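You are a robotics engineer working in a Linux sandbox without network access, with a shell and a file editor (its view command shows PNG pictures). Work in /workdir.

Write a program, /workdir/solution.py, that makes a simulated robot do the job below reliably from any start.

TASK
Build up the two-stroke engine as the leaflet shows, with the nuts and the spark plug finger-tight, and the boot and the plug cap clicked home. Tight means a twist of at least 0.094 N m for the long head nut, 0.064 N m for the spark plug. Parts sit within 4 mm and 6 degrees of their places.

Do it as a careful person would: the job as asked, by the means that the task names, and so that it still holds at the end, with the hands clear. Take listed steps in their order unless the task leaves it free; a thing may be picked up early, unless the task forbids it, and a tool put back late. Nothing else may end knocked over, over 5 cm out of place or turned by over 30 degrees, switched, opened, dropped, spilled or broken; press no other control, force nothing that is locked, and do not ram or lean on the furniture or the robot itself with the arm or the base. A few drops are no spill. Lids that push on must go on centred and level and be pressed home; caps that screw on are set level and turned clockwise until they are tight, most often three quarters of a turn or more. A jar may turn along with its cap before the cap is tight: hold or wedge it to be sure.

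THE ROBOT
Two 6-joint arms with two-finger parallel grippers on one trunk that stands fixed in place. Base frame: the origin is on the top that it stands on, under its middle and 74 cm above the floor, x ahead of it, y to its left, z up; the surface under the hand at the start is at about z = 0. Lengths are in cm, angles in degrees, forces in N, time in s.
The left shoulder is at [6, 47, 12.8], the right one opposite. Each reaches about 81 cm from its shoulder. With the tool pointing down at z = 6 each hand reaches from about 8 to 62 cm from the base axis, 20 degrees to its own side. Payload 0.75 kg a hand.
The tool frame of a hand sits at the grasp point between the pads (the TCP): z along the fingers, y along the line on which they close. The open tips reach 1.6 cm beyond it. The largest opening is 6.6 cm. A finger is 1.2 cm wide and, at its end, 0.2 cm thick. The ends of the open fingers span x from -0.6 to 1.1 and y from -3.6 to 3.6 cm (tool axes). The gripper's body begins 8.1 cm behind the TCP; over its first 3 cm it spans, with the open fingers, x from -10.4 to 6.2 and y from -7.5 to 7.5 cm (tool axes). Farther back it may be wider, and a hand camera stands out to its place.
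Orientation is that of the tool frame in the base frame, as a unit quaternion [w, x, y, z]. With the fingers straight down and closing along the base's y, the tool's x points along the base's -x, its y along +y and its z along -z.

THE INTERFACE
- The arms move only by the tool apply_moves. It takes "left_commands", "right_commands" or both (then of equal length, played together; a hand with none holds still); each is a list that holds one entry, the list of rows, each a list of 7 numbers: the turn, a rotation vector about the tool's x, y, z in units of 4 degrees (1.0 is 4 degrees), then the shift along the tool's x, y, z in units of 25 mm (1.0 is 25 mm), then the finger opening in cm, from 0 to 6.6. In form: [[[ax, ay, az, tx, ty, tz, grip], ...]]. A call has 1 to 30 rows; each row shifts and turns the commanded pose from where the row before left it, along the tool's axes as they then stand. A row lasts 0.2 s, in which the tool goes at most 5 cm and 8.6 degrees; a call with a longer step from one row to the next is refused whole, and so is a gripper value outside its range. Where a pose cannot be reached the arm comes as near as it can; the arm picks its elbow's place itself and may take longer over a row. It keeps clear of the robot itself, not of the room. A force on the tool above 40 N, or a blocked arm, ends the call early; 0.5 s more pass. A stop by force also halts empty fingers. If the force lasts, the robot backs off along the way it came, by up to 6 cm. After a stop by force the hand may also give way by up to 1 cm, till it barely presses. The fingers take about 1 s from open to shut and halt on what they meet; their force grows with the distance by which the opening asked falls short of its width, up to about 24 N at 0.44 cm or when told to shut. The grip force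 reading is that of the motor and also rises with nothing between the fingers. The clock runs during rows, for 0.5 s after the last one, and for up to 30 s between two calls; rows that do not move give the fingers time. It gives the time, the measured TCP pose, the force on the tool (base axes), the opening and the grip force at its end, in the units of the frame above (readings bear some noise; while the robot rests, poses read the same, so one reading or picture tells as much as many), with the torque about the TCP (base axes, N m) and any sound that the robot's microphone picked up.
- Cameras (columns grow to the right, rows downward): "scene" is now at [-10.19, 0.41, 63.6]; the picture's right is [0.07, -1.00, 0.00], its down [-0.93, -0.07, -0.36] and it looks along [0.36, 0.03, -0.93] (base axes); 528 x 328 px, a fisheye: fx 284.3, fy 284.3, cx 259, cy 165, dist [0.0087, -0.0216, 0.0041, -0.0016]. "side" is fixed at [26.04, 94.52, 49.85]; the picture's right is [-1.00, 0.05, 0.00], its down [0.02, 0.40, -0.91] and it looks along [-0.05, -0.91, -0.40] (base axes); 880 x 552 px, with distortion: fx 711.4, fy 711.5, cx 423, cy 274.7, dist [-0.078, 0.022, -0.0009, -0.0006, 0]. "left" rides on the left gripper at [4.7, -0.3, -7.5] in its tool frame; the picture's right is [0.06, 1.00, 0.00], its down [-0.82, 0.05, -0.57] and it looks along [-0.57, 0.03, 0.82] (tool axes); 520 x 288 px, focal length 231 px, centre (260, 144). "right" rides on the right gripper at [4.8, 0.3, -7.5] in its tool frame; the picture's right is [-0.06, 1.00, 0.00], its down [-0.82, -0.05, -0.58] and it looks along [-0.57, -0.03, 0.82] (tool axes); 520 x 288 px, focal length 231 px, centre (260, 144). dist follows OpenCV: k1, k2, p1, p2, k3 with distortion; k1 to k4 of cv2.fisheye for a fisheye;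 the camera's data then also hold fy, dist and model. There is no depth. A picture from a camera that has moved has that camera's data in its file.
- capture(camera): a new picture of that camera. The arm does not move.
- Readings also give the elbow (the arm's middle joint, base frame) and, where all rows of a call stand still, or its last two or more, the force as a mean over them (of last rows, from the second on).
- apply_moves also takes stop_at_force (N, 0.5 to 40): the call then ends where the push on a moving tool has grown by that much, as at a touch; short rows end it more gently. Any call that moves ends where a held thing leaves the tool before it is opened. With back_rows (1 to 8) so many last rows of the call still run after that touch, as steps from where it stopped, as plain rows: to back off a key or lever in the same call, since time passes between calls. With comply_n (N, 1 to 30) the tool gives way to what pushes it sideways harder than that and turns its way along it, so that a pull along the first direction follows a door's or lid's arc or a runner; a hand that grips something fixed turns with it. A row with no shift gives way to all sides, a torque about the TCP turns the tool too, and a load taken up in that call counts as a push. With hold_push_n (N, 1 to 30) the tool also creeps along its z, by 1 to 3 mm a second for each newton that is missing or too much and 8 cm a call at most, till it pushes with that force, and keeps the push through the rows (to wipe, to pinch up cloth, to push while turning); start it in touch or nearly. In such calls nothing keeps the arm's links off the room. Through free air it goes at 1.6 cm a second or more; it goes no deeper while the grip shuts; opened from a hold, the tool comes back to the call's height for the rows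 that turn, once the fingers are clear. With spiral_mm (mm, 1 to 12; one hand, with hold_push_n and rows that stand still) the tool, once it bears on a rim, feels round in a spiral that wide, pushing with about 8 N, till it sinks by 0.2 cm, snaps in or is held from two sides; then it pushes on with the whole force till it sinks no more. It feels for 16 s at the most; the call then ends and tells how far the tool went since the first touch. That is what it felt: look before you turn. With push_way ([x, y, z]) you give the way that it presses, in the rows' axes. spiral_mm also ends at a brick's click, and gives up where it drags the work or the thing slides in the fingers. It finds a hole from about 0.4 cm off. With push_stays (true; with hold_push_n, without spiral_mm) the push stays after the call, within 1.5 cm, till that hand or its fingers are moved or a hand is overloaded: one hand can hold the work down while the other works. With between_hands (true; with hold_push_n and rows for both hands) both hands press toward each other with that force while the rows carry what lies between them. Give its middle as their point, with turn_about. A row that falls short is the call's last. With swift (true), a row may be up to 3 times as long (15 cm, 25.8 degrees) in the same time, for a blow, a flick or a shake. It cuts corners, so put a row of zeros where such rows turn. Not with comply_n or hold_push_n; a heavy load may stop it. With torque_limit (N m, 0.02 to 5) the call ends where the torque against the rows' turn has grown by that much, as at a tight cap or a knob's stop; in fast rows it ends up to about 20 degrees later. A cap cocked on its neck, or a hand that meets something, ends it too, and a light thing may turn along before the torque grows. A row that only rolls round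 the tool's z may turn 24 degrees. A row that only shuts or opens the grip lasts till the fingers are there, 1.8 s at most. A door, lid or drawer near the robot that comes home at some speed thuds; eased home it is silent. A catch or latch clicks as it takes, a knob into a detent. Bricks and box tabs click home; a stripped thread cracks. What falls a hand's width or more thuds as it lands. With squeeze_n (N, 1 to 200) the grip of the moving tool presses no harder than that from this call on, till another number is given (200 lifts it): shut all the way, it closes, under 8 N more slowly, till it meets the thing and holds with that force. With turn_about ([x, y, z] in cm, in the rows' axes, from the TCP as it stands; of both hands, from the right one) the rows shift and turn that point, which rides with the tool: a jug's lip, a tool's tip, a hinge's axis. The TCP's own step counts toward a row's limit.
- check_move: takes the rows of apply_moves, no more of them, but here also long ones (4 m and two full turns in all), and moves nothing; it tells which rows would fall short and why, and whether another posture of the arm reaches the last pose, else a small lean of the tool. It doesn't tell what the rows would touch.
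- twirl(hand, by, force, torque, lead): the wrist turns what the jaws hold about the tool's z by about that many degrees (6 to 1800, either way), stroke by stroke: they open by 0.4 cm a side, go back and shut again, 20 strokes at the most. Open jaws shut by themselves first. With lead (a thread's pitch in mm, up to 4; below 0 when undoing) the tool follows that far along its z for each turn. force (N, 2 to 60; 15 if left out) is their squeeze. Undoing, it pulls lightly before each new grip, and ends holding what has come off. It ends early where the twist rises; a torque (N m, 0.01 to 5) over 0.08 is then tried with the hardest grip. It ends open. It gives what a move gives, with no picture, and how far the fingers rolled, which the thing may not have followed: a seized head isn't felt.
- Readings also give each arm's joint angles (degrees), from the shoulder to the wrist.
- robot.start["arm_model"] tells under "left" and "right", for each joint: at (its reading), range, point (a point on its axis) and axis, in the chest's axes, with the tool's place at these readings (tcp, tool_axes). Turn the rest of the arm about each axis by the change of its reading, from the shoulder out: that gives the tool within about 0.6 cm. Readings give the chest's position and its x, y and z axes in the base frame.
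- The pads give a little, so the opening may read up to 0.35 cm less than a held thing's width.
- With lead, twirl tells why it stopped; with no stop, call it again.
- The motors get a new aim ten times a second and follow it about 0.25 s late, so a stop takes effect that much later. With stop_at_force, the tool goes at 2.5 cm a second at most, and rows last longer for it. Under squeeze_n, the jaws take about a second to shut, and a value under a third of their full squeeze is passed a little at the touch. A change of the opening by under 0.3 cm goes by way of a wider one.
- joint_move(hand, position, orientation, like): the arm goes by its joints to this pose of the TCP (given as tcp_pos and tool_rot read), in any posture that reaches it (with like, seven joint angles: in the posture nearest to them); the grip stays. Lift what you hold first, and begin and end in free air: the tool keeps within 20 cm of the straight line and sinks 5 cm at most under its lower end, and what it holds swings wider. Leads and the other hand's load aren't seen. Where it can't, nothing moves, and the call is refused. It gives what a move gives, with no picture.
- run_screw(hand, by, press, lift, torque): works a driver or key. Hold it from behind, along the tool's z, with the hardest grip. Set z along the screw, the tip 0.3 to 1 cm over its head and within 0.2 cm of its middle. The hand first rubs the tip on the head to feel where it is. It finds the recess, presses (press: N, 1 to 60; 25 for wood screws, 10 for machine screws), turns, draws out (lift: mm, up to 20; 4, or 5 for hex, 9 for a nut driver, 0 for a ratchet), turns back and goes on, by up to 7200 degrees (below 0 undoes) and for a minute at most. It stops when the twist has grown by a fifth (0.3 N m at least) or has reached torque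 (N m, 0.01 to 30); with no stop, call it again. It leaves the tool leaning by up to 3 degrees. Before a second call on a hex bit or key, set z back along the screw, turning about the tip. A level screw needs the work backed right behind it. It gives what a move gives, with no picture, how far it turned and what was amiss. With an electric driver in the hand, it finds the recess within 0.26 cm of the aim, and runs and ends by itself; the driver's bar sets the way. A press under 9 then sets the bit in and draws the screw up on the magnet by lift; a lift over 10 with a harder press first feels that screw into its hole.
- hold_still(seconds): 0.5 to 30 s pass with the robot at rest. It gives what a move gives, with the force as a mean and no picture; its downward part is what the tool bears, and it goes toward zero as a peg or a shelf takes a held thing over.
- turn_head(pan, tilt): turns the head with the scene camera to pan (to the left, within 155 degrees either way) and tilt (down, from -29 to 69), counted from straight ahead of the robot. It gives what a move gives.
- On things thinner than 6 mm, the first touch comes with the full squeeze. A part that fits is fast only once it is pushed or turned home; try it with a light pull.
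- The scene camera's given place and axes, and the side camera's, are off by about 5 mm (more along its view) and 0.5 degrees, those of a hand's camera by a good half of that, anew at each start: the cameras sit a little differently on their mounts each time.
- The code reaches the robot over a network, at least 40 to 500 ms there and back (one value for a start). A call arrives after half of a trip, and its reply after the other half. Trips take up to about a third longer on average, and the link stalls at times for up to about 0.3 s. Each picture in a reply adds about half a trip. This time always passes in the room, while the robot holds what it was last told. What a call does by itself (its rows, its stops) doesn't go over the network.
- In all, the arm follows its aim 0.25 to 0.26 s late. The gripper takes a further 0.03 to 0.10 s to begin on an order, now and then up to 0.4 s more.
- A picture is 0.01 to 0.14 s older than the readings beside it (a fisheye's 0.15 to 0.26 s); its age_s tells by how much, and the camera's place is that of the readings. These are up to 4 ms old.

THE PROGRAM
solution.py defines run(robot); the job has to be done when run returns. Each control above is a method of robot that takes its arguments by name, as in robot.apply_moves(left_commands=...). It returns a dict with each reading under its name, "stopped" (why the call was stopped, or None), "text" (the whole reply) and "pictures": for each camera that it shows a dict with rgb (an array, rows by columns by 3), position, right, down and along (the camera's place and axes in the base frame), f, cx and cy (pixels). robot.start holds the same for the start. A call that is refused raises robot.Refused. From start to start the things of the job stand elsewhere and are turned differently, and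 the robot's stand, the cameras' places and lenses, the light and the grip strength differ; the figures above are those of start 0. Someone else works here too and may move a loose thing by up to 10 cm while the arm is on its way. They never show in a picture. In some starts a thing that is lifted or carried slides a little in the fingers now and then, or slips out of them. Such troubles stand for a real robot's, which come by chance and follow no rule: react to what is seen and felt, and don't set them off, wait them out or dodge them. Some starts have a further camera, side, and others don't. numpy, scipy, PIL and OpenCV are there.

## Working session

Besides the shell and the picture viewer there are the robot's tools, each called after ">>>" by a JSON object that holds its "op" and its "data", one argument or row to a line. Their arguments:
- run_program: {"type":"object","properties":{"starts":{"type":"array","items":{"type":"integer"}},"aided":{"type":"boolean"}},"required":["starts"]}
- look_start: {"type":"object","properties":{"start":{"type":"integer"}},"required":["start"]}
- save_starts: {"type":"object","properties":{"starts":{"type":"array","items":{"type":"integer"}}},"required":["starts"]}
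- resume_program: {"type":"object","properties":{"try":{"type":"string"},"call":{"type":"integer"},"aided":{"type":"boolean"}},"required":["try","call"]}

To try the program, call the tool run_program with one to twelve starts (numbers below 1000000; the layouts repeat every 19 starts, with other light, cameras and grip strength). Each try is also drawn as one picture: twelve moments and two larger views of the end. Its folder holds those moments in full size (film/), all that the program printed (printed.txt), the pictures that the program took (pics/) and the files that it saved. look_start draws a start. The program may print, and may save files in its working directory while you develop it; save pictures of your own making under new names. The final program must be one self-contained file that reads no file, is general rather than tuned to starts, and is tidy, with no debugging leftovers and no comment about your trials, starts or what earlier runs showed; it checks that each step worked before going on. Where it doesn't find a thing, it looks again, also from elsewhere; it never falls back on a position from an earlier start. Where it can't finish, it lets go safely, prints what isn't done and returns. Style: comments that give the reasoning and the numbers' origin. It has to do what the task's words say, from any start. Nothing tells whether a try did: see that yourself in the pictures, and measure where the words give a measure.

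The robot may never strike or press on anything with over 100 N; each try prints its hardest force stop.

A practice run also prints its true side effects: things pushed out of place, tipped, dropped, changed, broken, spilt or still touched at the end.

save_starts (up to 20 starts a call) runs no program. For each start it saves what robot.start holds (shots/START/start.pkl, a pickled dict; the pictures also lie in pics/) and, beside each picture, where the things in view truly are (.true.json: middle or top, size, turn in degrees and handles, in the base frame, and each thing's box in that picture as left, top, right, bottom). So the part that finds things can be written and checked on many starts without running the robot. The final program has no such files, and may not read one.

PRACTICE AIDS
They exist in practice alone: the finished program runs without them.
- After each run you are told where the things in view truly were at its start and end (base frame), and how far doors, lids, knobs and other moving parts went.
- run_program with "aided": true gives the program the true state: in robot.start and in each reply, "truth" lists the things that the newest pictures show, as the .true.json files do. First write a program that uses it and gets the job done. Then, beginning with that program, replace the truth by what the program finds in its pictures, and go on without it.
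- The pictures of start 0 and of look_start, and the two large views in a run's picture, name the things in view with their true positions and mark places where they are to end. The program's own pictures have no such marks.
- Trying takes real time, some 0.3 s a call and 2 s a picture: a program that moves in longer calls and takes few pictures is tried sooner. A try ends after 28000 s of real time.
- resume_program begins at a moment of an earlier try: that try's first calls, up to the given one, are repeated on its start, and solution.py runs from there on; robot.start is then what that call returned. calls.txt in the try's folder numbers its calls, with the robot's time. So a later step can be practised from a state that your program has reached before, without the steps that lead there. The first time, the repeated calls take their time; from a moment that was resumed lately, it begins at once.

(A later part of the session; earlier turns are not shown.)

```bash
cd /workdir; for s in 45 51; do echo "#### $s"; cut -c1-150 runs/015_start$s/log.txt | grep -v "  lower\|  turn \|stock\|checkpoint\| lower \| turn \|stopped in row" | awk '/===== nut/{f=1} f||/seed|=====|MISHAP|jumped|plan|aim [1-9]|set down|gone/' ; done
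```

```text
#### 45
[48 130s] seed barrel [43.48 22.74 4.05] tilt 0 5 fill 0.97 score 0.41 False
[48 130s] seed head [ 24.29 -44.68 1.33] tilt 0 5 fill 0.93 score 0.42 False
[48 130s] seed reed block [16.29 27.32 2.24] tilt 1 5 fill 1.00 score 0.62 False
[48 130s] seed plug cap [ 49.02 -28.05 2.69] tilt 1 5 fill 1.00 score 0.69 False
[48 130s] seed boot [43.37 -6.3 2.49] tilt 1 5 fill 1.00 score 0.66 False
[48 130s] seed spark plug [ 48.95 -10.63 1.81] tilt 93 5 fill 0.77 score 0.15 False
[48 130s] seed nut [ 45.98 -10.71 1.02] tilt 97 5 fill 0.85 score 0.17 False
[48 130s] seed nut [39.37 4.04 1.98] tilt 2 5 fill 0.82 score 0.31 False
[48 130s] seed nut [ 39.8 -20.38 2.07] tilt 0 5 fill 0.75 score 0.32 False
[48 130s] seed nut [ 37.13 -12.23 1.99] tilt 0 5 fill 0.51 score 0.28 False
[48 130s] seed nut [ 31.9 -13.71 2.01] tilt 1 5 fill 0.47 score 0.26 False
[48 130s] seed nut [16.7 29.88 0.39] tilt 84 5 fill 0.41 score 0.22 False
[58 188s] seed spark plug [ 47.34 -10.54 1.33] tilt 82 5 fill 1.00 score 0.24 True
[58 188s] seed nut [ 31.9 -13.73 2.05] tilt 1 5 fill 0.90 score 0.45 True
[58 188s] seed nut [ 39.79 -20.4 2.05] tilt 1 5 fill 0.83 score 0.40 True
[58 188s] seed nut [ 37.12 -12.23 2.08] tilt 1 5 fill 0.76 score 0.41 True
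[58 188s] ===== reed block (0, 0) real 1333
[58 188s] plan reed block left [0.86] lean 25 final True [6.6 5.64] 
[69 233s] plan reed block left [2.04] lean 26 final True [0. 5.6] 
[80 263s] ===== boot (0, 0) real 1441
[80 263s] plan boot left [0.9] lean 25 final True [5.6 4.5] 
[82 274s]  jumped boot 0.68 0.76 [ 0.01 0.09 -0.19 0.59 -0.28 2.54]
[92 299s] plan boot left [0.4] lean 25 final True [0. 4.47] 
[106 337s] ===== green gasket (0, 0) real 1572
[106 337s] plan green gasket left [2.57] lean 35 final True [6.6 6.6] 
[115 363s] plan green gasket left [0.49] lean 34 final True [0. 6.6] 
[134 416s] ===== barrel (0, 0) real 1703
[134 416s] plan barrel left [0.81] lean 25 final True [6.6 6.6] 
[144 443s] plan barrel left [0.43] lean 25 final True [0. 6.6] 
[147 456s]  jumped barrel 0.28 0.74 [ 0.02 -0.47 0.22 2.87 0.18 0.18]
[167 504s] ===== copper gasket (0, 0) real 1899
[167 504s] plan copper gasket left [3.72] lean 20 final True [6.6 6.6] 
[177 533s] plan copper gasket left [0.88] lean 19 final True [0. 6.6] 
[192 572s] ===== head (0, 0) real 2009
[192 572s] plan head right [4.9] lean 25 final True [6.6 6.6] 
[202 604s] plan head right [0.55] lean 26 final True [0. 6.6] 
[220 652s] aim 1 [ 0.04 0. 0.05 0.35 -0.15 -0.17]
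[228 670s] ===== washer (2.1, 2.5) real 2198
[228 670s] plan washer right [2.57] lean 35 final True [3.89 2.79] 
[240 709s] plan washer right [0.56] lean 35 final True [0. 2.61] 
[257 753s] ===== washer (-2.1, -2.5) real 2388
[257 753s] plan washer right [3.21] lean 25 final True [3.89 2.79] 
[268 788s] plan washer right [1.23] lean 25 final True [0. 2.67] 
[284 828s] ===== washer (2.1, -2.5) real 2551
[284 828s] plan washer right [2.59] lean 35 final True [3.89 2.79] 
[298 866s] plan washer right [1.31] lean 34 final True [0. 2.63] 
[313 904s] aim 1 [ 0.16 0.13 -0.07 0.19 -0.52 0.29]
[319 915s] ===== washer (-2.1, 2.5) real 2745
[319 915s] plan washer right [2.72] lean 30 final True [3.89 2.79] 
[328 943s] plan washer right [1.52] lean 29 final True [0. 2.62] 
[345 986s] ===== nut (2.1, 2.5) real 2900
[345 986s] plan nut left [2.18] lean 10 final True [2.49 2.79] 
[348 1005s] make_out nut 0.44 [39.37 3.97 2.04] [([38.9, 4.1, 2.1], 100.0, 0)]
[350 1010s]  jumped nut 0.3 0.44 [ 0.12 0.03 -0.11 -0.61 0.66 -0.48]
[350 1010s] make_out nut 0.44 [39.31 4.07 2.15] [([38.9, 4.1, 2.1], 100.0, 0)]
[350 1010s] nut end 0.98 12.405077 11.350111
[354 1020s] width 1.23 32.4 of 1.29 [-0.04 -0.03 0.01 0.13 -0.01 -0.11]
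[356 1024s] in hand 0.53 [39.29 4.07 6.86] 0.7 [([38.8, 4.3, 6.9], 101.0, 0)] w 1.23
[356 1024s] plan nut left [0.89] lean 10 final True [0. 2.53] 
[358 1032s]  jumped nut 0.37 0.44 [-0.01 -0.04 0.13 -0.17 -0.8 -0.39]
[358 1032s] in hand 0.44 [31.8 3.9 24.73] 1.1 [([31.4, 4.0, 24.8], -180.0, 1)] w 1.23
[360 1036s]  jumped nut 0.42 0.48 [-0.02 -0.11 0.29 3.64 0.67 -2.33]
[360 1036s] in hand 0.48 [31.94 3.72 23.24] 3.3 [([31.5, 3.7, 23.6], -180.0, 1)] w 1.23
[365 1048s] aim 0 [-0.03 -0.04 -0.02 -0.6 0.72 -1.15]
[366 1050s] set on [-0.04 -0.06 0.37 0.06 1.37 0.48]
[368 1056s] pulled 0.28 0.44
[371 1065s] in hand 0.41 [31.95 3.71 23.49] 0.3 [([31.5, 3.7, 23.8], 178.0, 3)] w 1.23
[374 1073s] aim 1 [ 0.02 -0.02 0.09 -0.41 -0.88 1.75]
[375 1075s] set on [-0.02 0.02 0.62 0.22 -0.57 0.56]
[377 1081s] pulled 0.14 0.02
[381 1088s] make_out nut 0.39 [32.11 3.85 23.17] [([31.6, 4.0, 23.0], 138.0, 0)]
[381 1088s] seated [0.06 0.11 0.62] 0.1 [([31.6, 4.0, 23.0], 138.0, 0)]
[381 1088s] screw nut left -30 -240 -420
[416 1278s] make_out nut 0.45 [32.07 3.88 22.48] [([31.7, 3.9, 22.4], 151.0, 0)]
[416 1278s] tight 2192 [ 0.01 0.14 -0.07] [([31.7, 3.9, 22.4], 151.0, 0)]
[416 1278s] ===== nut (-2.1, -2.5) real 3822
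[416 1278s] plan nut right [1.86] lean 15 final True [2.49 2.79] 
[420 1296s]  jumped nut 0.42 0.47 [-0.02 -0.04 0.12 0.25 -0.08 0.6 ]
[420 1296s] make_out nut 0.47 [ 31.92 -13.74 1.91] [([31.5, -13.6, 2.1], -13.0, 0)]
[422 1300s] make_out nut 0.47 [ 31.89 -13.71 1.95] [([31.5, -13.6, 2.1], -13.0, 0)]
[422 1300s] nut end 0.99 13.25382 9.643917
[425 1309s] width 1.25 32.3 of 1.29 [-0.03 -0.01 0.08 -0.26 -0.04 -0.35]
[427 1312s] in hand 0.39 [ 31.81 -13.76 6.93] 2.0 [([31.5, -13.6, 7.0], -13.0, 2)] w 1.25
[427 1312s] plan nut right [0.66] lean 15 final True [0. 2.55] 
[430 1324s] in hand 0.55 [28.06 -1.17 24.68] 0.6 [([27.7, -1.1, 24.6], 15.0, 1)] w 1.25
[432 1328s] in hand 0.54 [27.8 -1.37 23.89] 0.2 [([27.4, -1.3, 23.8], 15.0, 0)] w 1.25
[437 1341s] aim 0 [ 0.03 -0.02 0.06 -0.93 0.41 -0.55]
[438 1343s] set on [-0.02 0. 0.68 -1.63 0.57 0.41]
[440 1349s] pulled 0.55 0.01
[444 1356s] make_out nut 0.52 [27.85 -1.17 23.13] [([27.5, -1.1, 23.0], -25.0, 0)]
[444 1356s] seated [-0.03 0.09 0.58] 0.2 [([27.5, -1.1, 23.0], -25.0, 0)]
[444 1356s] screw nut right -8 -145 -265
[525 1596s] make_out nut 0.45 [27.83 -1.24 22.56] [([27.5, -1.1, 22.4], -3.0, 0)]
[525 1596s] tight 2180 [-0.04 0. 0. ] [([27.5, -1.1, 22.4], -3.0, 0)]
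[525 1596s] ===== nut (2.1, -2.5) real 4579
[525 1596s] plan nut right [2.15] lean 15 final True [3.69 2.79] 
[528 1607s] make_out nut 0.59 [ 39.89 -20.45 2.03] [([39.4, -20.3, 2.1], -103.0, 0)]
[530 1611s] make_out nut 0.54 [ 39.84 -20.48 2.1 ] [([39.4, -20.3, 2.1], -103.0, 0)]
[530 1611s] nut end 0.99 9.48561 10.199804
[533 1620s] width 1.26 31.7 of 1.29 [-0.03 0.01 0.02 0.05 -0.31 0.13]
[535 1624s] in hand 0.47 [ 39.79 -20.53 6.96] 4.6 [([39.3, -20.4, 6.9], -104.0, 5)] w 1.26
[535 1624s] plan nut right [0.96] lean 15 final True [0. 2.56] 
[538 1636s] in hand 0.45 [32.27 -1.1 24.83] 0.3 [([31.9, -1.1, 24.8], 14.0, 1)] w 1.25
[540 1640s] in hand 0.48 [31.91 -1.4 23.78] 0.4 [([31.6, -1.4, 23.8], 14.0, 0)] w 1.25
[546 1655s] aim 0 [ 0.07 0.03 -0.18 -0.47 -0.3 -0.75]
[547 1657s] set on [-0.12 0.03 0.51 -0.58 0.31 -1.47]
[549 1663s] pulled 0.51 0.02
[553 1670s] make_out nut 0.44 [31.99 -1.23 23.14] [([31.7, -1.2, 23.0], -27.0, 0)]
[553 1670s] seated [-0.14 0.05 0.6 ] 0.1 [([31.7, -1.2, 23.0], -27.0, 0)]
[553 1670s] screw nut right -22 -140 -275
#### 51
[45 109s] seed barrel [48.35 11.31 4.19] tilt 1 5 fill 0.73 score 0.50 False
[45 109s] seed head [ 40.41 -40.71 1.32] tilt 1 5 fill 1.00 score 0.46 False
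[45 109s] seed reed block [24.72 23.21 3.27] tilt 1 5 fill 0.94 score 0.64 False
[45 109s] seed plug cap [24.35 -4.72 3.62] tilt 1 5 fill 0.71 score 0.73 False
[45 109s] seed boot [14.13 18.33 1.6 ] tilt 0 5 fill 1.00 score 0.73 False
[45 109s] seed spark plug [ 54.88 -23.21 0.8 ] tilt 95 5 fill 1.00 score 0.18 False
[45 109s] seed nut [ 5.98 -18.86 1.12] tilt 0 5 fill 1.00 score 0.36 False
[45 109s] seed nut [20.76 -9.37 0.46] tilt 92 5 fill 1.00 score 0.40 False
[45 109s] seed nut [ 20.96 -12.74 1.13] tilt 0 5 fill 1.00 score 0.34 False
[45 109s] seed nut [ 44.6 -22.34 2.01] tilt 1 5 fill 0.69 score 0.29 False
[57 142s] seed spark plug [ 54.86 -23.17 0.78] tilt 95 5 fill 0.68 score 0.36 True
[57 142s] seed nut [20.71 -9.33 0.52] tilt 94 5 fill 1.00 score 0.53 True
[57 142s] seed nut [ 44.59 -22.33 1.99] tilt 1 5 fill 0.82 score 0.35 True
[57 142s] ===== reed block (0, 0) real 1319
[57 142s] plan reed block left [0.85] lean 25 final True [6.6 5.64] 
[67 184s] plan reed block left [1.24] lean 24 final True [0. 5.59] 
[82 227s] ===== boot (0, 0) real 1445
[82 227s] plan boot left [0.8] lean 25 final True [5.6 4.5] 
[91 252s] plan boot left [0.43] lean 25 final True [0. 3.96] 
[104 288s] ===== green gasket (0, 0) real 1553
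[104 288s] plan green gasket left [2.58] lean 35 final True [6.6 6.6] 
[115 322s] plan green gasket left [0.58] lean 35 final True [0. 6.6] 
[130 366s] ===== barrel (0, 0) real 1679
[130 366s] plan barrel left [0.82] lean 25 final True [6.6 6.6] 
[139 392s] plan barrel left [0.42] lean 25 final True [0. 6.6] 
[157 442s] aim 1 [-0.05 -0.04 0.11 -0.27 -0.27 -0.13]
[172 479s] ===== copper gasket (0, 0) real 1908
[172 479s] plan copper gasket left [3.22] lean 25 final True [6.6 6.6] 
[183 510s] plan copper gasket left [0.42] lean 25 final True [0. 6.6] 
[200 556s] ===== head (0, 0) real 2033
[200 556s] plan head right [4.2] lean 35 final True [6.6 6.6] 
[211 589s] plan head right [0.57] lean 35 final True [0. 6.6] 
[230 640s] ===== washer (2.1, 2.5) real 2179
[230 640s] plan washer left [4.31] lean 15 final True [3.89 2.79] 
[236 675s]  jumped washer 0.42 0.76 [-0.12 0.09 0.07 -0.81 0.12 -0.04]
[244 695s] plan washer left [2.02] lean 15 final True [0. 2.18] 
[258 735s] ===== washer (-2.1, -2.5) real 2316
[258 735s] plan washer right [4.09] lean 25 final True [3.89 2.79] 
[268 772s] plan washer right [2.15] lean 26 final True [0. 2.62] 
[284 812s] ===== washer (2.1, -2.5) real 2479
[284 812s] plan washer right [3.46] lean 35 final True [3.89 2.79] 
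[293 841s] plan washer right [1.45] lean 35 final True [0. 2.6] 
[308 879s] ===== washer (-2.1, 2.5) real 2602
[308 879s] plan washer right [5.12] lean 35 final True [3.89 2.29] 
[317 908s] plan washer right [2.24] lean 34 final True [0. 2.7] 
[330 942s] ===== nut (2.1, 2.5) real 2750
[330 942s] plan nut left [2.52] lean 45 final True [3.69 2.59] 
[334 962s] make_out nut 0.63 [ 5.87 -18.91 1.09] [([5.9, -18.7, 1.2], 141.0, 0)]
[336 966s] make_out nut 0.65 [ 5.85 -18.92 1.06] [([5.9, -18.7, 1.2], 141.0, 0)]
[336 966s] nut end 0.94 16.187916 11.300887
[340 978s] width 1.22 32.7 of 1.29 [-0.03 0.06 0.13 0.16 -0.08 -0.11]
[342 982s]  jumped nut 0.64 0.71 [ 0. -0.01 -0.29 2.6 -1.14 -1.55]
[342 982s] in hand 0.71 [ 5.98 -18.96 5.78] 1.3 [([6.0, -18.8, 5.5], 147.0, 2)] w 1.22
[342 982s] plan nut left [0.51] lean 43 final True [0. 2.52] 
[345 994s] in hand 0.61 [36.82 8.78 24.97] 0.2 [([36.7, 9.1, 24.9], -165.0, 0)] w 1.22
[347 998s] in hand 0.66 [36.68 8.79 23.89] 0.2 [([36.4, 9.0, 23.8], -166.0, 1)] w 1.22
[349 1005s] aim 0 [-0.01 0. 0.1 0.12 0.12 0.53]
[350 1007s] set on [-0.02 0.03 0.51 0.65 0.02 -0.02]
[352 1013s] pulled 0.43 0.02
[356 1020s] make_out nut 0.49 [36.83 8.79 23.17] [([36.6, 9.0, 23.0], 154.0, 0)]
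[356 1020s] seated [0.01 0.03 0.58] 0.2 [([36.6, 9.0, 23.0], 154.0, 0)]
[356 1020s] screw nut left 0 -155 -485
[382 1163s] make_out nut 0.39 [36.8 8.74 22.57] [([36.6, 9.1, 22.4], 176.0, 0)]
[382 1163s] tight 2180 [-0.04 -0.02 -0.03] [([36.6, 9.1, 22.4], 176.0, 0)]
[382 1163s] ===== nut (-2.1, -2.5) real 3340
[382 1163s] plan nut right [2.57] lean 45 final True [1.99 2.79] 
[386 1182s] make_out nut 0.62 [ 20.99 -12.78 1.17] [([20.9, -12.5, 1.2], 126.0, 0)]
[388 1187s] make_out nut 0.63 [ 20.99 -12.78 1.18] [([20.9, -12.5, 1.2], 126.0, 0)]
[388 1187s] nut end 0.96 13.470504 10.545418
[393 1200s] width 1.22 33.2 of 1.29 [-0.06 0.04 -0.05 0.25 0.24 0.75]
[395 1204s] in hand 0.65 [ 21.06 -12.76 6.26] 0.4 [([20.9, -12.5, 6.2], 125.0, 0)] w 1.22
[395 1204s] plan nut right [0.56] lean 45 final True [0. 2.52] 
[398 1216s]  jumped nut 0.4 0.45 [ 0.02 0.06 0.33 -2.8 -0.03 -2.15]
[398 1216s] in hand 0.45 [32.71 3.69 24.48] 3.0 [([32.4, 3.9, 24.6], 135.0, 1)] w 1.22
[400 1221s] in hand 0.42 [32.91 3.76 23.99] 0.5 [([32.6, 4.0, 24.2], 133.0, 2)] w 1.22
[406 1238s] aim 0 [ 0.03 0.01 0.1 -0.23 -0.02 1.05]
[407 1240s] set on [ 0.02 -0.06 0.48 -0.64 1.02 0.08]
[409 1246s] pulled 0.24 0.01
[413 1253s]  jumped nut 0.52 0.59 [ 0. 0.01 -0.1 1.96 0.47 2.62]
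[413 1253s] make_out nut 0.59 [32.55 3.75 23.3 ] [([32.4, 4.0, 23.0], 93.0, 0)]
[413 1253s] seated [-0.02 -0.01 0.69] 1.8 [([32.4, 4.0, 23.0], 93.0, 0)]
[413 1253s] screw nut left -15 -255 -405
[459 1456s] make_out nut 0.33 [32.52 3.77 22.56] [([32.4, 4.0, 22.4], 88.0, 0)]
[459 1456s] tight 2207 [-0.09 0.01 -0.04] [([32.4, 4.0, 22.4], 88.0, 0)]
[459 1456s] ===== nut (2.1, -2.5) real 4015
[462 1465s] look_into 0.588043859376941 [20.77 -9.35 0.62] [-1. 0.01 -0.04] [([20.6, -9.1, 0.7], -90.0, 90)]
[462 1465s] nut end 0.82 7.6026306 7.5474267
[462 1465s] plan nut left [6.32] lean 45 final True [3.89 2.79] 
[464 1470s]  jumped nut 0.5 0.57 [ 0.03 0.04 -0.01 2.19 -0.07 0.46]
[464 1470s] make_out nut 0.57 [20.77 -9.31 0.71] [([20.6, -9.1, 0.7], -90.0, 90)]
[466 1476s]  jumped nut 0.43 0.55 [ 0.01 0.02 -0.28 0.91 0.03 -0.18]
[466 1476s] make_out nut 0.55 [20.49 -9.31 0.8 ] [([20.6, -9.1, 0.7], -90.0, 90)]
[466 1476s] nut end 0.89 8.60782 8.281815
[469 1485s] width 1.42 33.1 of 1.49 [0.03 0.14 0.04 0.28 0.34 0.55]
[471 1489s] in hand 0.56 [20.64 -9.52 5.25] 89.6 [([20.6, -9.3, 5.2], -91.0, 90)] w 1.41
[471 1489s] plan nut left [0.49] lean 45 final True [0. 2.71] 
[474 1504s] in hand 0.64 [36.78 3.76 24.87] 0.3 [([36.6, 4.0, 24.8], -16.0, 0)] w 1.41
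[476 1508s] in hand 0.7 [36.83 3.83 23.83] 0.3 [([36.6, 4.0, 23.7], -17.0, 1)] w 1.41
[482 1523s] aim 0 [ 0.02 -0.02 0.11 0.17 0.2 -0.27]
[483 1526s] set on [ 0.02 0.05 0.53 0.87 0.22 -0.71]
[485 1532s] pulled 0.5 0.0
[489 1540s] make_out nut 0.46 [36.83 3.79 23.19] [([36.6, 4.0, 23.0], -57.0, 0)]
[489 1540s] seated [-0.01 0.04 0.58] 0.3 [([36.6, 4.0, 23.0], -57.0, 0)]
[489 1540s] screw nut left -22 -260 -390
[534 1744s] make_out nut 0.57 [36.75 3.76 22.53] [([36.6, 4.0, 22.4], -38.0, 0)]
[534 1744s] tight 2184 [-0.09 0.02 -0.07] [([36.6, 4.0, 22.4], -38.0, 0)]
[534 1744s] ===== nut (-2.1, 2.5) real 4684
[534 1744s] plan nut right [7.34] lean -35 final True [1.99 2.79] 
[538 1762s] make_out nut 0.59 [ 44.67 -22.25 1.93] [([44.5, -22.0, 2.1], -62.0, 0)]
[540 1767s] make_out nut 0.61 [ 44.67 -22.29 2. ] [([44.5, -22.0, 2.1], -62.0, 0)]
[540 1767s] nut end 0.56 11.571844 11.497855
[544 1778s] width 1.22 33.3 of 1.29 [ 0.05 -0.03 0.03 0.01 -0.33 -0.3 ]
[546 1782s] in hand 0.48 [ 44.72 -22.22 6.98] 0.6 [([44.5, -21.9, 7.0], -62.0, 0)] w 1.22
[546 1782s] plan nut right [5.45] lean -35 final True [0. 2.52] 
[549 1795s] in hand 0.48 [32.6 8.6 25.32] 0.4 [([32.4, 8.8, 25.3], -59.0, 1)] w 1.22
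[551 1800s] in hand 0.43 [32.7 8.72 23.76] 0.1 [([32.5, 8.9, 23.7], -59.0, 0)] w 1.22
[557 1816s] aim 0 [0.03 0.01 0.45 0.32 0.08 0.25]
[558 1818s] set on [-0.12 0.06 0.47 -0.79 1.03 0.12]
```

```bash
cd /workdir; cat dev/mock.py dev/m.py dev/tp.py dev/dv.py dev/show.py
```

```text
# offline stand-in for the robot: sticky joints, rule-based contacts, ray-cast pictures
TRUE={'green base gasket':'green gasket','copper head gasket':'copper gasket','finned cylinder barrel':'barrel','cylinder head':'head','thick head washer':'washer','reed valve block':'reed block','long head nut':'nut','spark plug':'spark plug','red plug cap':'plug cap','rubber inlet boot':'boot'}
LEAF=list(zip([20.16,20.75,20.25,19.45,20.32,18.5,19.6,20.15,19.71,20.87,20.88,19.99,19.39,20.32,20.62,20.6,20.2,19.55,21.18],[-3.62,-1.67,-6.31,-4.3,0.01,7.27,-0.85,-2.06,-4.44,-2.21,-0.5,-8.46,2.89,-0.02,-2.01,3.53,-0.02,-1.57,-2.39]))
COL={'grey':(135,135,132),'blue':(60,75,110),'mat':(62,100,88),'wood':(175,135,80),'green':(50,110,70),'copper':(170,95,55),'brass':(175,140,50),'red':(170,35,30),'black':(35,35,35),'white':(215,212,205),'steel':(150,150,150)}
class MockRefused(Exception): pass
class Obj:
    def __init__(s,name,shape,T): s.name,s.shape,s.T,s.hand,s.seat,s.turned,s.click=name,shape,T,None,None,0,False
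def true_poses(n):
    import json,glob
    T={}
    for f in glob.glob(f'/workdir/shots/{n}/pics/*.true.json'):
        for t in json.load(open(f))['things']: T[t['name'],tuple(t['centre'])]=t
    T=list(T.values()); g=[t for t in T if t['name'].startswith('green')][0]['centre']; E=pose((g[0]+6,g[1]-30,0)); out=[]
    for i in range(4): out.append(('washer',E@pose((-7.5,-17.5-5*i,1.8))))
    for t in T:
        if t['name'] in TRUE and 'washer' not in t['name']:
            k=TRUE[t['name']]; sh=SHAPES[k]; best=None; c=np.array(t['centre'])
            for az in ([0] if t['tilt']<2 else range(0,360,90 if t['tilt']>40 else 10)):
                R=turn((t['yaw']+90)*Z)@turn(t['tilt']*(turn(az*Z)@X))
                P=pose(c,R)@pose(-sh.middle); p=place(P,sh.skin(.4)); b=place(inv(E),p); on=((b[:,:2]>MAT_LOW[:2])&(b[:,:2]<MAT_HIGH[:2])).all(1)
                low=(p[:,2]-.9*on).min() if 'gasket' not in k else 0
                if best is None or abs(low)<abs(best[0]): best=(low,P)
            out.append((k,pose(-best[0]*Z)@best[1]))
    while sum(k=='nut' for k,_ in out)<4: out.append(('nut',pose((20.0,15.7,.9))))
    return E,out
class Mock:
    Refused=MockRefused
    def __init__(s,n,seed=0,render=True):
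        s.n=n; s.rng=rng=np.random.default_rng(seed*100+n); s.render=render; s.clock=0; s.calls=0; s.pics=0; s.events=[]; s.hooks=[]
        st=pickle.load(open(f'/workdir/shots/{n}/start.pkl','rb')); s.st=st; s.E,parts=true_poses(n)
        s.fixed=[Obj('bench',BENCH,s.E),Obj('crankcase',CRANKCASE,s.E),Obj('leaflet',LEAFLET,s.E@pose((*LEAF[n],0))),Obj('mast',MAST,np.eye(4))]+[Obj('base',ARM_BASE,pose((6,y,0))) for y in(47,-47)]
        s.parts=[Obj(k,SHAPES[k],T) for k,T in parts]; s.A={}; s.head=st['head pan, tilt']; s.camerr=np.r_[rng.normal(size=3)*.4,rng.normal(size=3)*.4]
        for side in('left','right'):
            q=np.delete(st[side+'_joint angles'],2)*((-1,1,1,-1,1,-1) if side=='left' else 1); sh=np.array([6,47 if side=='left' else -47,12.8])
            nominal=inv(read_pose(st,side))@View(st['pictures'][side]).T
            s.A[side]=dict(q=q,sh=sh,aim=pose(forward(sh,q)[0][:3,3]+.8*Z,DOWN),err=rng.normal(size=6)*1.3,nominal=nominal,mount=nudged(nominal,np.r_[rng.normal(size=3)*.2,rng.normal(size=3)*.25]),w=6.6,held=None,fr=DRAG[10:]*rng.uniform(.8,1.2,6),g=DRAG[:4]*rng.uniform(.8,1.2,4),tq=np.zeros(3),F=np.zeros(3),gf=0)
        s.slide=0; s.slip=0; s.start=s.reply(); s.start['pictures']={k:s.picture(k) for k in('scene','left','right')}
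    def tool(s,side,q=None): a=s.A[side]; return forward(a['sh'],(a['q'] if q is None else q)+a['err'])[0]
    def reply(s,stopped=None,text=''):
        r=dict(stopped=stopped,text=text,clock=round(s.clock,1),pictures={}); r['head pan, tilt']=s.head; s.calls+=1
        for side,a in s.A.items():
            T=forward(a['sh'],a['q'])[0]; x,y,z,w=Rotation.from_matrix(T[:3,:3]).as_quat()
            r.update({side+'_tcp_pos':T[:3,3].round(2).tolist(),side+'_tool_rot':np.round([w,x,y,z],3).tolist(),side+'_wrist_force':(a['F']+s.rng.normal(size=3)*3).tolist(),side+'_ft_torque':(a['tq']+s.rng.normal(size=3)*.02).tolist(),side+'_grip_width':round(a['w'],2),side+'_grasp_force':a['gf'],side+'_joint angles':np.insert(a['q']*((-1,1,1,-1,1,-1) if side=='left' else 1),2,0).round(1).tolist()})
        for h in s.hooks: h(s)
        return r
    def note(s,t):
        if not s.events or s.events[-1][1]!=t: s.events.append((s.calls,t)); print(f'      MOCK[{s.calls}]',t,flush=True)
    def seats(s,o):
        done={p.name:p for p in s.parts if p.seat is not None}; E=s.E; k=o.name
        if k=='reed block': return [(E@pose(np.array(INLET)-2.47*Z),2.5,.17)]
        if k=='boot': return [(done['reed block'].T@pose(3.85*Z),.95,.17)] if 'reed block' in done else []
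        if k=='washer': return [(E@pose((*p,20.95)),1.1,.11) for p in STUDS]
        if k=='nut': return [(E@pose((*p,21.25)),.8,.13) for p in STUDS]
        if k=='spark plug': return [(done['head'].T@pose(1.63*Z),1.17,.14)] if 'head' in done else []
        if k=='plug cap': return [(done['spark plug'].T@pose(2.88*Z),3.8,.15)] if 'spark plug' in done else []
        z={'green gasket':11.2,'barrel':11.37,'copper gasket':17.97,'head':18.14}[k]; return [(E@pose(z*Z),STUD_TOP-z,.15)]
    def floor(s,o,T):
        p=place(T,o.shape.skin(.5)); b=place(inv(s.E),p); on=((b[:,:2]>MAT_LOW[:2])&(b[:,:2]<MAT_HIGH[:2])).all(1); return (p[:,2]-.9*on).min()
    def contact(s,o,T,push):
        """the pose that the held part is stopped at"""
        for seat,entry,play in s.seats(o):
            d=T[:3,3]-seat[:3,3]; lat=np.linalg.norm(d[:2])
            if o.seat is not None and np.linalg.norm(o.seat[:3,3]-seat[:3,3])<.5 or lat<1 and -1<d[2]<entry and T[2,2]>.9:
                if d[2]>=entry and not o.turned>25 and not o.click: o.seat=None; return T
                if o.seat is None and lat>play: return pose((entry-d[2])*Z)@T
                o.seat=seat; low=0
                if o.name in THREAD: low=max(0,THREAD[o.name][0]-o.turned/360*THREAD[o.name][1])
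                if o.name in('boot','plug cap') and not o.click:
                    low=.25
                    if d[2]<-.05: o.click=True; low=0; s.sound='snap'
                z=low if o.click or o.turned>25 else max(d[2],low)
                return pose(seat[:3,3]+z*Z+np.r_[d[:2]*min(1,.05/max(lat,1e-6)),0],T[:3,:3])
        return pose(max(0,-s.floor(o,T))*Z)@T
    def pinched(s,side):
        F=inv(s.tool(side)); best=None
        for o in s.parts:
            if np.linalg.norm(place(F@o.T,o.shape.middle)-PINCH)<o.shape.radius+1:
                p=place(F@o.T,o.shape.skin(.12)); p=p[(p[:,2]<1.6)&(p[:,2]>-.5)&(p[:,0]>-.11-.36*(1.6-p[:,2]))&(p[:,0]<.87+.197*(1.6-p[:,2]))&(abs(p[:,1])<s.A[side]['w']/2+.15)]
                if len(p)>3:
                    e=.1*(1.6-p[:,2]); hi,lo=(p[:,1]-e).max(),(p[:,1]+e).min()
                    if hi-lo>.15 and(best is None or hi-lo>best[1]): best=(o,hi-lo,(hi+lo)/2)
        return best
    def drop(s,o):
        if o.seat is not None:
            if o.name not in THREAD and(o.click or o.name not in('boot','plug cap')): o.T=pose(o.seat[:3,3],swing(o.T[:3,2],Z)@o.T[:3,:3])
            else: o.T=pose(np.r_[o.seat[:2,3],o.T[2,3]],swing(o.T[:3,2],Z)@o.T[:3,:3])
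            return
        h=s.floor(o,o.T); N=ConvexHull(o.shape.points).equations[:,:3]@o.T[:3,:3].T; n=N[np.argmin(N[:,2])]; c=place(o.T,o.shape.middle)
        o.T=pose(c,swing(n,-Z))@pose(-c)@o.T; o.T=pose(-s.floor(o,o.T)*Z)@o.T
        s.note(f'{o.name} let go {h:.2f} over the floor, rocks {angle(n,-Z):.0f} deg')
    def jaws(s,side,g):
        a=s.A[side]; o=a['held']
        if o is not None and g>a['w']: a['held']=o.hand=None; a['gf']=0; s.drop(o) if not any(b['held'] is o for b in s.A.values()) else None
        elif o is not None: return
        p=s.pinched(side) if g<a['w'] else None
        if p and p[1]>g:
            o=p[0]; F=s.tool(side)
            if o.seat is None: o.T=pose(-F[:3,1]*p[2])@o.T
            if abs(p[2])>.35: s.note(f'{o.name} shoved {p[2]:.2f} by the jaws')
            a.update(held=o,rel=inv(F)@o.T,w=p[1]-.04,gf=26); o.hand=side
        else: a['w']=g; a['gf']=0
    def servo(s,side):
        a=s.A[side]; qa=inverse(a['sh'],a['aim']); q=a['q']
        if np.abs(forward(a['sh'],qa)[0]-a['aim']).max()>.05 or (qa<(-175,-104,2,-175,-105,-175)).any() or (qa>(175,70,178,175,126,175)).any(): return False
        if np.abs(qa-q).max()>45: s.note('JOINT JUMP %s'%(qa-q).round())
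        fake=Par(); fake.shoulder=a['sh']; fake.drag_terms=lambda q,w:Arm.drag_terms(fake,q,w); fake.jacobian=lambda q,p:Arm.jacobian(fake,q,p); fake.drag=np.r_[a['g'],np.zeros(12)]; fake.load=None
        o=a['held']; e=qa-Arm.lead(fake,q,push=np.r_[0,0,WEIGHTS.get(o.name,.1) if o else 0,0,0,0])-q
        q=q+(np.abs(e)>a['fr']*1.05)*(e-np.sign(e)*a['fr']+s.rng.normal(size=6)*.05); a['F']=np.zeros(3); a['tq']=np.zeros(3)
        if o is not None:
            T=s.tool(side,q)@a['rel']; seat0,click0=o.seat,o.click; T2=s.contact(o,T,0); dz=(T2-T)[2,3]
            if abs(dz)>.02 and o.click==click0:
                J=Arm.jacobian(fake,q,a['rel'][:3,3]); dq=J[2]/STIFFNESS; q=q+dq*dz/(J[2]@dq); o.seat=seat0
                T=s.tool(side,q)@a['rel']; T2=s.contact(o,pose(-dz*Z)@T,0); a['F']=10*dz*Z
                if abs(dz)>2.2: s.note(f'{o.name} PRESSED {dz:.1f}')
            if o.name in THREAD and o.seat is not None and T2[2,3]-o.seat[2,3]<THREAD[o.name][0]+.08:
                dz=-rotvec(T2[:3,:3]@o.T[:3,:3].T)[2]; full=THREAD[o.name][0]/THREAD[o.name][1]*360; over=max(0,o.turned+dz-full); o.turned=min(o.turned+dz,full)
                if over:
                    T2=pose(T2[:3,3],turn(min(over,1.2)*Z)@T2[:3,:3]); a['tq']=-Z*-min(over,1.2)*.3; s.tight=True
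                    a['rel']=a['rel']@pose(R=turn(max(0,over-1.2)*Z)); T=s.tool(side,q)@a['rel']; T2=pose(T2[:3,3],o.T[:3,:3])
            d=offset(T2,T)
            if np.abs(d).max()>1e-3:
                a['F']=d[:3]*10
                if np.linalg.norm(d[:3])>1.6: s.note(f'{o.name} PRESSED {d[:3].round(1)}')
                q=inverse(a['sh'],T2@inv(a['rel']))-a['err']
            o.T=T2
        a['q']=q; return True
    def touch(s,side):
        a=s.A[side]; T=s.tool(side); f=FINGER_POINTS+(0,a['w']/2,0,0); L=np.vstack([BODY_POINTS,f,f*(1,-1,1,1)])[:,:3]; P=place(T,L); o=a['held']; groups=[('hand',P)]
        if o is not None and o.seat is None and not any(np.linalg.norm((o.T-x[0])[:2,3])<1 for x in s.seats(o)): groups.append((o.name,place(o.T,o.shape.skin(.6))))
        for who,P in groups:
            if P[:,2].min()<-.1: s.note(f'TOUCH {side} {who} table')
            for b in s.fixed+s.parts:
                if b is o: continue
                Q=place(inv(b.T),P); Q=Q[((Q>b.shape.low)&(Q<b.shape.high)).all(1)]
                if len(Q) and any(((Q@x.planes[:,:3].T+x.planes[:,3]).max(1)<-.12).any() for x in b.shape.solids): s.note(f'TOUCH {side} {who} {b.name}')
    def apply_moves(s,left_commands=None,right_commands=None,swift=False,torque_limit=None,stop_at_force=None,squeeze_n=None,**o):
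        assert not o,o
        cm={k:v[0] for k,v in(('left',left_commands),('right',right_commands)) if v}; s.sound=None; s.tight=False; k=3 if swift else 1; stopped=None; text=''
        for rows in cm.values():
            json.dumps(rows,allow_nan=False)
            if not 1<=len(rows)<=30: raise MockRefused('rows')
            for r in rows:
                if np.linalg.norm(r[3:6])*2.5>5*k or np.linalg.norm(r[:3])*4>(24 if not swift and not np.any(np.delete(r[:6],2)) else 8.6*k) or not 0<=r[6]<=6.6: raise MockRefused(f'row too long {r}')
        for i in range(len(rows)):
            for side,rows in cm.items():
                a=s.A[side]; r=np.array(rows[i]); old=a['aim']; a['aim']=old@pose(r[3:6]*2.5,turn(r[:3]*4)); w=a['w']; s.jaws(side,r[6])
                s.clock+=.2+(abs(a['w']-w)/6.6 if not r[:6].any() else 0)
                if not s.servo(side): a['aim']=forward(a['sh'],a['q'])[0]; text='short by'; s.note('OUT OF REACH')
                s.touch(side)
                if torque_limit and s.tight: stopped='torque'; a['aim']=forward(a['sh'],a['q'])[0]
            if text or stopped: break
        s.clock+=.8
        for side in cm:
            a=s.A[side]; o=a['held']
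            if o is not None and o.seat is None and s.floor(o,o.T)>2:
                if s.rng.random()<s.slide:
                    d=np.r_[s.rng.normal()*.1,0,abs(s.rng.normal())*.25]; R=turn(s.rng.normal()*2*Y); a['rel']=pose(PINCH+d,R)@pose(-PINCH)@a['rel']; o.T=s.tool(side)@a['rel']; s.note(f'{o.name} SLID {d.round(2)}')
                if s.rng.random()<s.slip:
                    a['held']=o.hand=None; a['w']=0; s.note(f'{o.name} SLIPPED at {o.T[:3,3].round(1)}')
                    for seat,entry,play in s.seats(o):
                        if np.linalg.norm((o.T-seat)[:2,3])<.15: o.seat=seat; o.T=pose(seat[:3,3]+Z*THREAD.get(o.name,(0,))[0],o.T[:3,:3])
                    if o.seat is None:
                        p=o.T[:3,3]+s.rng.normal(size=3)*2
                        while abs(p[0]-s.E[0,3])<9+o.shape.radius and abs(p[1]-s.E[1,3])<13+o.shape.radius: p=p+s.rng.normal(size=3)*2
                        o.T=pose(p,turn(s.rng.normal(size=3)*(50 if o.shape.radius<4.5 else 5))@o.T[:3,:3])
                        for _ in range(4): s.drop(o)
        return s.reply(stopped,text+(f'\nheard: {s.sound}' if s.sound else ''))
    def joint_move(s,hand,position,orientation,like=None):
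        w,x,y,z=orientation; s.A[hand]['aim']=pose(position,Rotation.from_quat([x,y,z,w]).as_matrix()); s.servo(hand); s.clock+=1.5; return s.reply()
    def hold_still(s,seconds): s.clock+=seconds; return s.reply()
    def turn_head(s,pan,tilt): s.head=[pan,tilt]; s.clock+=1.5; r=s.reply(); return r
    def capture(s,camera): s.clock+=.4; s.pics+=1; s.calls+=1; return dict(pictures={camera:s.picture(camera)},text='')
    def picture(s,cam):
        p=dict(s.st['pictures'][cam])
        if cam=='scene':
            R=turn(s.head[0]*Z)@turn(s.head[1]*Y); T=pose(np.array([-12.3,0,60.3])+R@(-2.3,0,3)+(0,0,0),R@np.array([[0,0,1],[-1,0,0],[0,-1,0]])); T[:3,3]=s.st['pictures']['scene']['position']; true=nudged(T,s.camerr); items=[]
        else:
            a=s.A[cam]; T=forward(a['sh'],a['q'])[0]@a['nominal']; true=s.tool(cam)@a['mount']
        p.update(position=T[:3,3],right=T[:3,0],down=T[:3,1],along=T[:3,2])
        if not s.render: return p
        v=View(p); h,w=p['rgb'].shape[:2]; uv=np.stack(np.meshgrid(np.arange(w),np.arange(h)),-1).reshape(-1,2); rays=v.rays(uv+s.rng.uniform(-.3,.3,uv.shape))@true[:3,:3].T; eye=true[:3,3]
        depth=np.where(rays[:,2]<-.01,-eye[2]/np.minimum(rays[:,2],-.01),1e3); P=eye+rays*depth[:,None]; table=(abs(P[:,1]-s.E[1,3])<60)&(abs(P[:,0]-s.E[0,3])<40)
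        col=np.where(table[:,None],np.array((165,128,78))*(1+.06*np.sin(P[:,:1]*7+np.sin(P[:,1:2]*.4)*2)),(110,112,100)); shade=np.ones(len(uv))
        items=[(o.shape,o.T,o.name) for o in s.fixed+s.parts if not(cam=='scene' and o.name=='mast')]+[(FINGERS[k],s.tool(side)@pose((0,k*a['w']/2,0)),'finger') for side,a in s.A.items() for k in(-1,1)]
        for sh,T,name in items:
            B=inv(T); e=place(B,eye); c=place(T,sh.middle)-eye; dist=np.linalg.norm(c); k=np.nonzero(rays@c>np.sqrt(max(dist**2-sh.radius**2,0))-1e3*(dist<sh.radius))[0]
            if not len(k): continue
            r=rays[k]@B[:3,:3].T; d,which=sh.entry(e,r); hit=d<depth[k]; k,d,which,r=k[hit],d[hit],which[hit],r[hit]; depth[k]=d
            for j in np.unique(which):
                so=sh.solids[j]; m=which==j; Q=e+r[m]*d[m,None]; D=Q@so.planes[:,:3].T+so.planes[:,3]; N=so.planes[D.argmax(1),:3]@T[:3,:3].T
                col[k[m]]=COL[{'finger':'black','boot':'black','leaflet':'white','mast':'black','base':'black'}.get(name,so.paint)]; shade[k[m]]=np.where(D.max(1)<-.01,.35,.72+.4*N@unit(np.array([.45,.3,.8])))
        im=cv2.GaussianBlur((col*shade[:,None]).reshape(h,w,3).astype(np.float32),(0,0),.7)+s.rng.normal(size=(h,w,3))*2
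        p['rgb']=im.clip(0,255).astype(np.uint8); return p
    def verdict(s):
        bad=[o.name for o in s.parts if o.seat is None or o.name in THREAD and o.turned<THREAD[o.name][0]/THREAD[o.name][1]*360-1 or o.name in('boot','plug cap') and not o.click]
        return f'layout {s.n}: '+('DONE' if not bad else 'NOT '+str(bad))+f' t={s.clock:.0f} calls={s.calls} pics={s.pics} events={[e for e in s.events if "let go" not in e[1]][:8]}'
THREAD={'nut':(.6,.1),'spark plug':(.45,.125)}
# m.py layouts [seed] : run solution.py on the mock
import os,json,sys,traceback
os.environ['OMP_NUM_THREADS']=os.environ['OPENBLAS_NUM_THREADS']='1'
exec(compile(open('/workdir/solution.py').read(),'/workdir/solution.py','exec')); exec(compile(open('/workdir/dev/mock.py').read(),'mock','exec')); cv2.setNumThreads(1)
class Par: pass
for n in map(int,sys.argv[1].split(',')):
    os.system(f'rm -rf /workdir/runs/m_{n}'); os.makedirs(f'/workdir/runs/m_{n}'); os.chdir(f'/workdir/runs/m_{n}'); t0=time.time(); M=Mock(n,int(sys.argv[2]) if len(sys.argv)>2 else 0)
    if len(sys.argv)>3: exec(sys.argv[3])
    try: run(M)
    except Exception: traceback.print_exc()
    print(M.verdict(),f'real={time.time()-t0:.0f}',flush=True)
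# tp.py layouts [seed]: the planner alone, on true poses
import os,json,sys,traceback
os.environ['OMP_NUM_THREADS']=os.environ['OPENBLAS_NUM_THREADS']='1'
exec(compile(open('/workdir/solution.py').read(),'/workdir/solution.py','exec')); exec(compile(open('/workdir/dev/mock.py').read(),'mock','exec')); cv2.setNumThreads(1)
class Par: pass
def true_scene(M):
    sc=Scene(M); sc.margin=1.5
    sc.bench=sc.add('bench',BENCH,M.E,spread(.01,.01)); sc.crankcase=sc.add('crankcase',CRANKCASE,M.E,spread(.01,.01)); sc.add('leaflet',LEAFLET,M.fixed[2].T,spread(.01,.01))
    for o in M.parts: sc.add(o.name,o.shape,o.T,spread(.01,.01))
    for arm in sc.arms: arm.errors.value=M.A[arm.side]['err']; arm.q=arm.joints(arm.parking)
    return sc
if __name__=='__main__':
  for n in map(int,sys.argv[1].split(',')):
    M=Mock(n,int(sys.argv[2]) if len(sys.argv)>2 else 0,render=False); sc=true_scene(M); out=[]; t0=time.time(); L=[]
    say=lambda *a:L.append(a)
    for name,stud in STEPS:
        kind=KINDS[name]; base=next(t for t in sc.things if t.name==kind.on); seat=pose(place(base.T,np.add(kind.seat,(*stud,0))),M.E[:3,:3]); part=loose_parts(sc,name)[0]
        for k in range(4):
            try: m=plan_move(sc,part,seat)
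            except Exception as e: out.append(f'{name} at {part.middle} FAIL {e!r}'); break
            a=L[-1]
            if a[3][0]>8 or not m.final: out.append(f'{name} at {part.middle} tilt {angle(part.T[:3,2],Z):.0f} '+' '.join(map(str,[a[2],list(map(float,a[3])),*a[4:7],a[-1]])))
            part.value=m.goal
            if m.final: break
        part.value=seat; part.built_in=True
        if kind.pitch:
            try: s=plan_strokes(sc,part); out+=[f'{name} {stud} strokes {s[0].side} {s[1]} {s[2]-s[3]}']*bool(s[2]-s[3]<120 or abs(s[1])>30)
            except Exception as e: out.append(f'{name} strokes FAIL {e!r}')
    print('layout',n,f'{time.time()-t0:.0f}s',*out,sep='\n   ',flush=True)
import sys,pickle,time,json,glob
for f in sorted(glob.glob('src/[a-z]_*.py')): exec(compile(open(f).read(),f,'exec'))
np.set_printoptions(suppress=True,linewidth=200,precision=2)
def q2R(q): return Rotation.from_quat([q[1],q[2],q[3],q[0]]).as_matrix()
def draw(view,items,sc=1.8,crop=None,gam=.75,tag=''):
    im=(255*(view.rgb[:,:,::-1]/255.)**gam).astype(np.uint8); x0=y0=0
    if crop: x0,y0,x1,y1=crop; im=im[y0:y1,x0:x1]
    im=cv2.resize(im,None,fx=sc,fy=sc,interpolation=cv2.INTER_CUBIC)
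    for j,(sh,T) in enumerate(items):
        o=Outline(view,sh,T,items[:j]+items[j+1:],limit=5000)
        for u,v in ((o.seen(T)[1]-(x0,y0)+.5)*sc-.5)[o.weight>0]:
            u,v=int(round(u)),int(round(v))
            if 0<=u and 0<=v: im[v:v+1,u:u+2]=[(255,0,255),(0,255,255),(255,255,0),(0,0,255)][j%4]
    cv2.putText(im,tag,(5,16),0,.5,(0,255,255),1)
    return im
def sheet(ims,cols,f='dev/v.png'):
    ims=list(ims)
    while len(ims)%cols: ims.append(ims[0]*0)
    cv2.imwrite(f,np.vstack([np.hstack(ims[i:i+cols]) for i in range(0,len(ims),cols)]))
class Par(dict): pass
def truth_of(n):
    T={}
    for f in glob.glob(f'shots/{n}/pics/*.true.json'):
        for t in json.load(open(f))['things']: T[t['name'],tuple(t['centre'])]=t
    return list(T.values())
def engine_of(T):
    for k,d in(('crankcase',(0,0)),('green',(6,-30)),('copper',(-5.5,-30))):
        for t in T:
            if t['name'].startswith(k): return pose((t['centre'][0]+d[0],t['centre'][1]+d[1],0))
# show.py run n1,n2,.. [scale cols x0 y0 x1 y1] ; prefix n with r for the raw picture
exec(open('dev/dv.py').read()); exec(open('dev/harness.py').read())
def view_of(d):
    if isinstance(d,View): return d
    T=d['T']; p=dict(rgb=d['rgb'],f=d['f'][0],fy=d['f'][1],cx=d['centre'][0]+.5,cy=d['centre'][1]+.5,position=T[:3,3],right=T[:3,0],down=T[:3,1],along=T[:3,2])
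    if d['fisheye'] is not None: p.update(model='fisheye',dist=d['fisheye'])
    return View(p)
if __name__=='__main__' and len(sys.argv)>2:
    run=sys.argv[1]; sc=float(sys.argv[3]) if len(sys.argv)>3 else 1.3; cols=int(sys.argv[4]) if len(sys.argv)>4 else 3; crop=list(map(int,sys.argv[5:9])) or None
    have=sorted(int(f.split('post')[1][:-4]) for f in glob.glob(f'runs/{run}/dbg/post*')); idx=[]
    for t in sys.argv[2].split(','):
        raw=t[0]=='r'; t=t.lstrip('r'); a,b=(t.split('-')*2)[:2]; idx+=[(n,raw) for n in have if int(a)<=n<=int(b)]
    ims=[]
    for n,raw in idx:
        v=view_of(load(f'runs/{run}/dbg/pre{n}.pkl')[4]); d=load(f'runs/{run}/dbg/post{n}.pkl')
        ims.append(draw(v,[] if raw else d['items'],sc,crop or (0,0,520,288),tag=str(n)))
        if not raw: print(n,{k:round(s,2) for k,s in d['scores'].items() })
    sheet(ims,cols)
```

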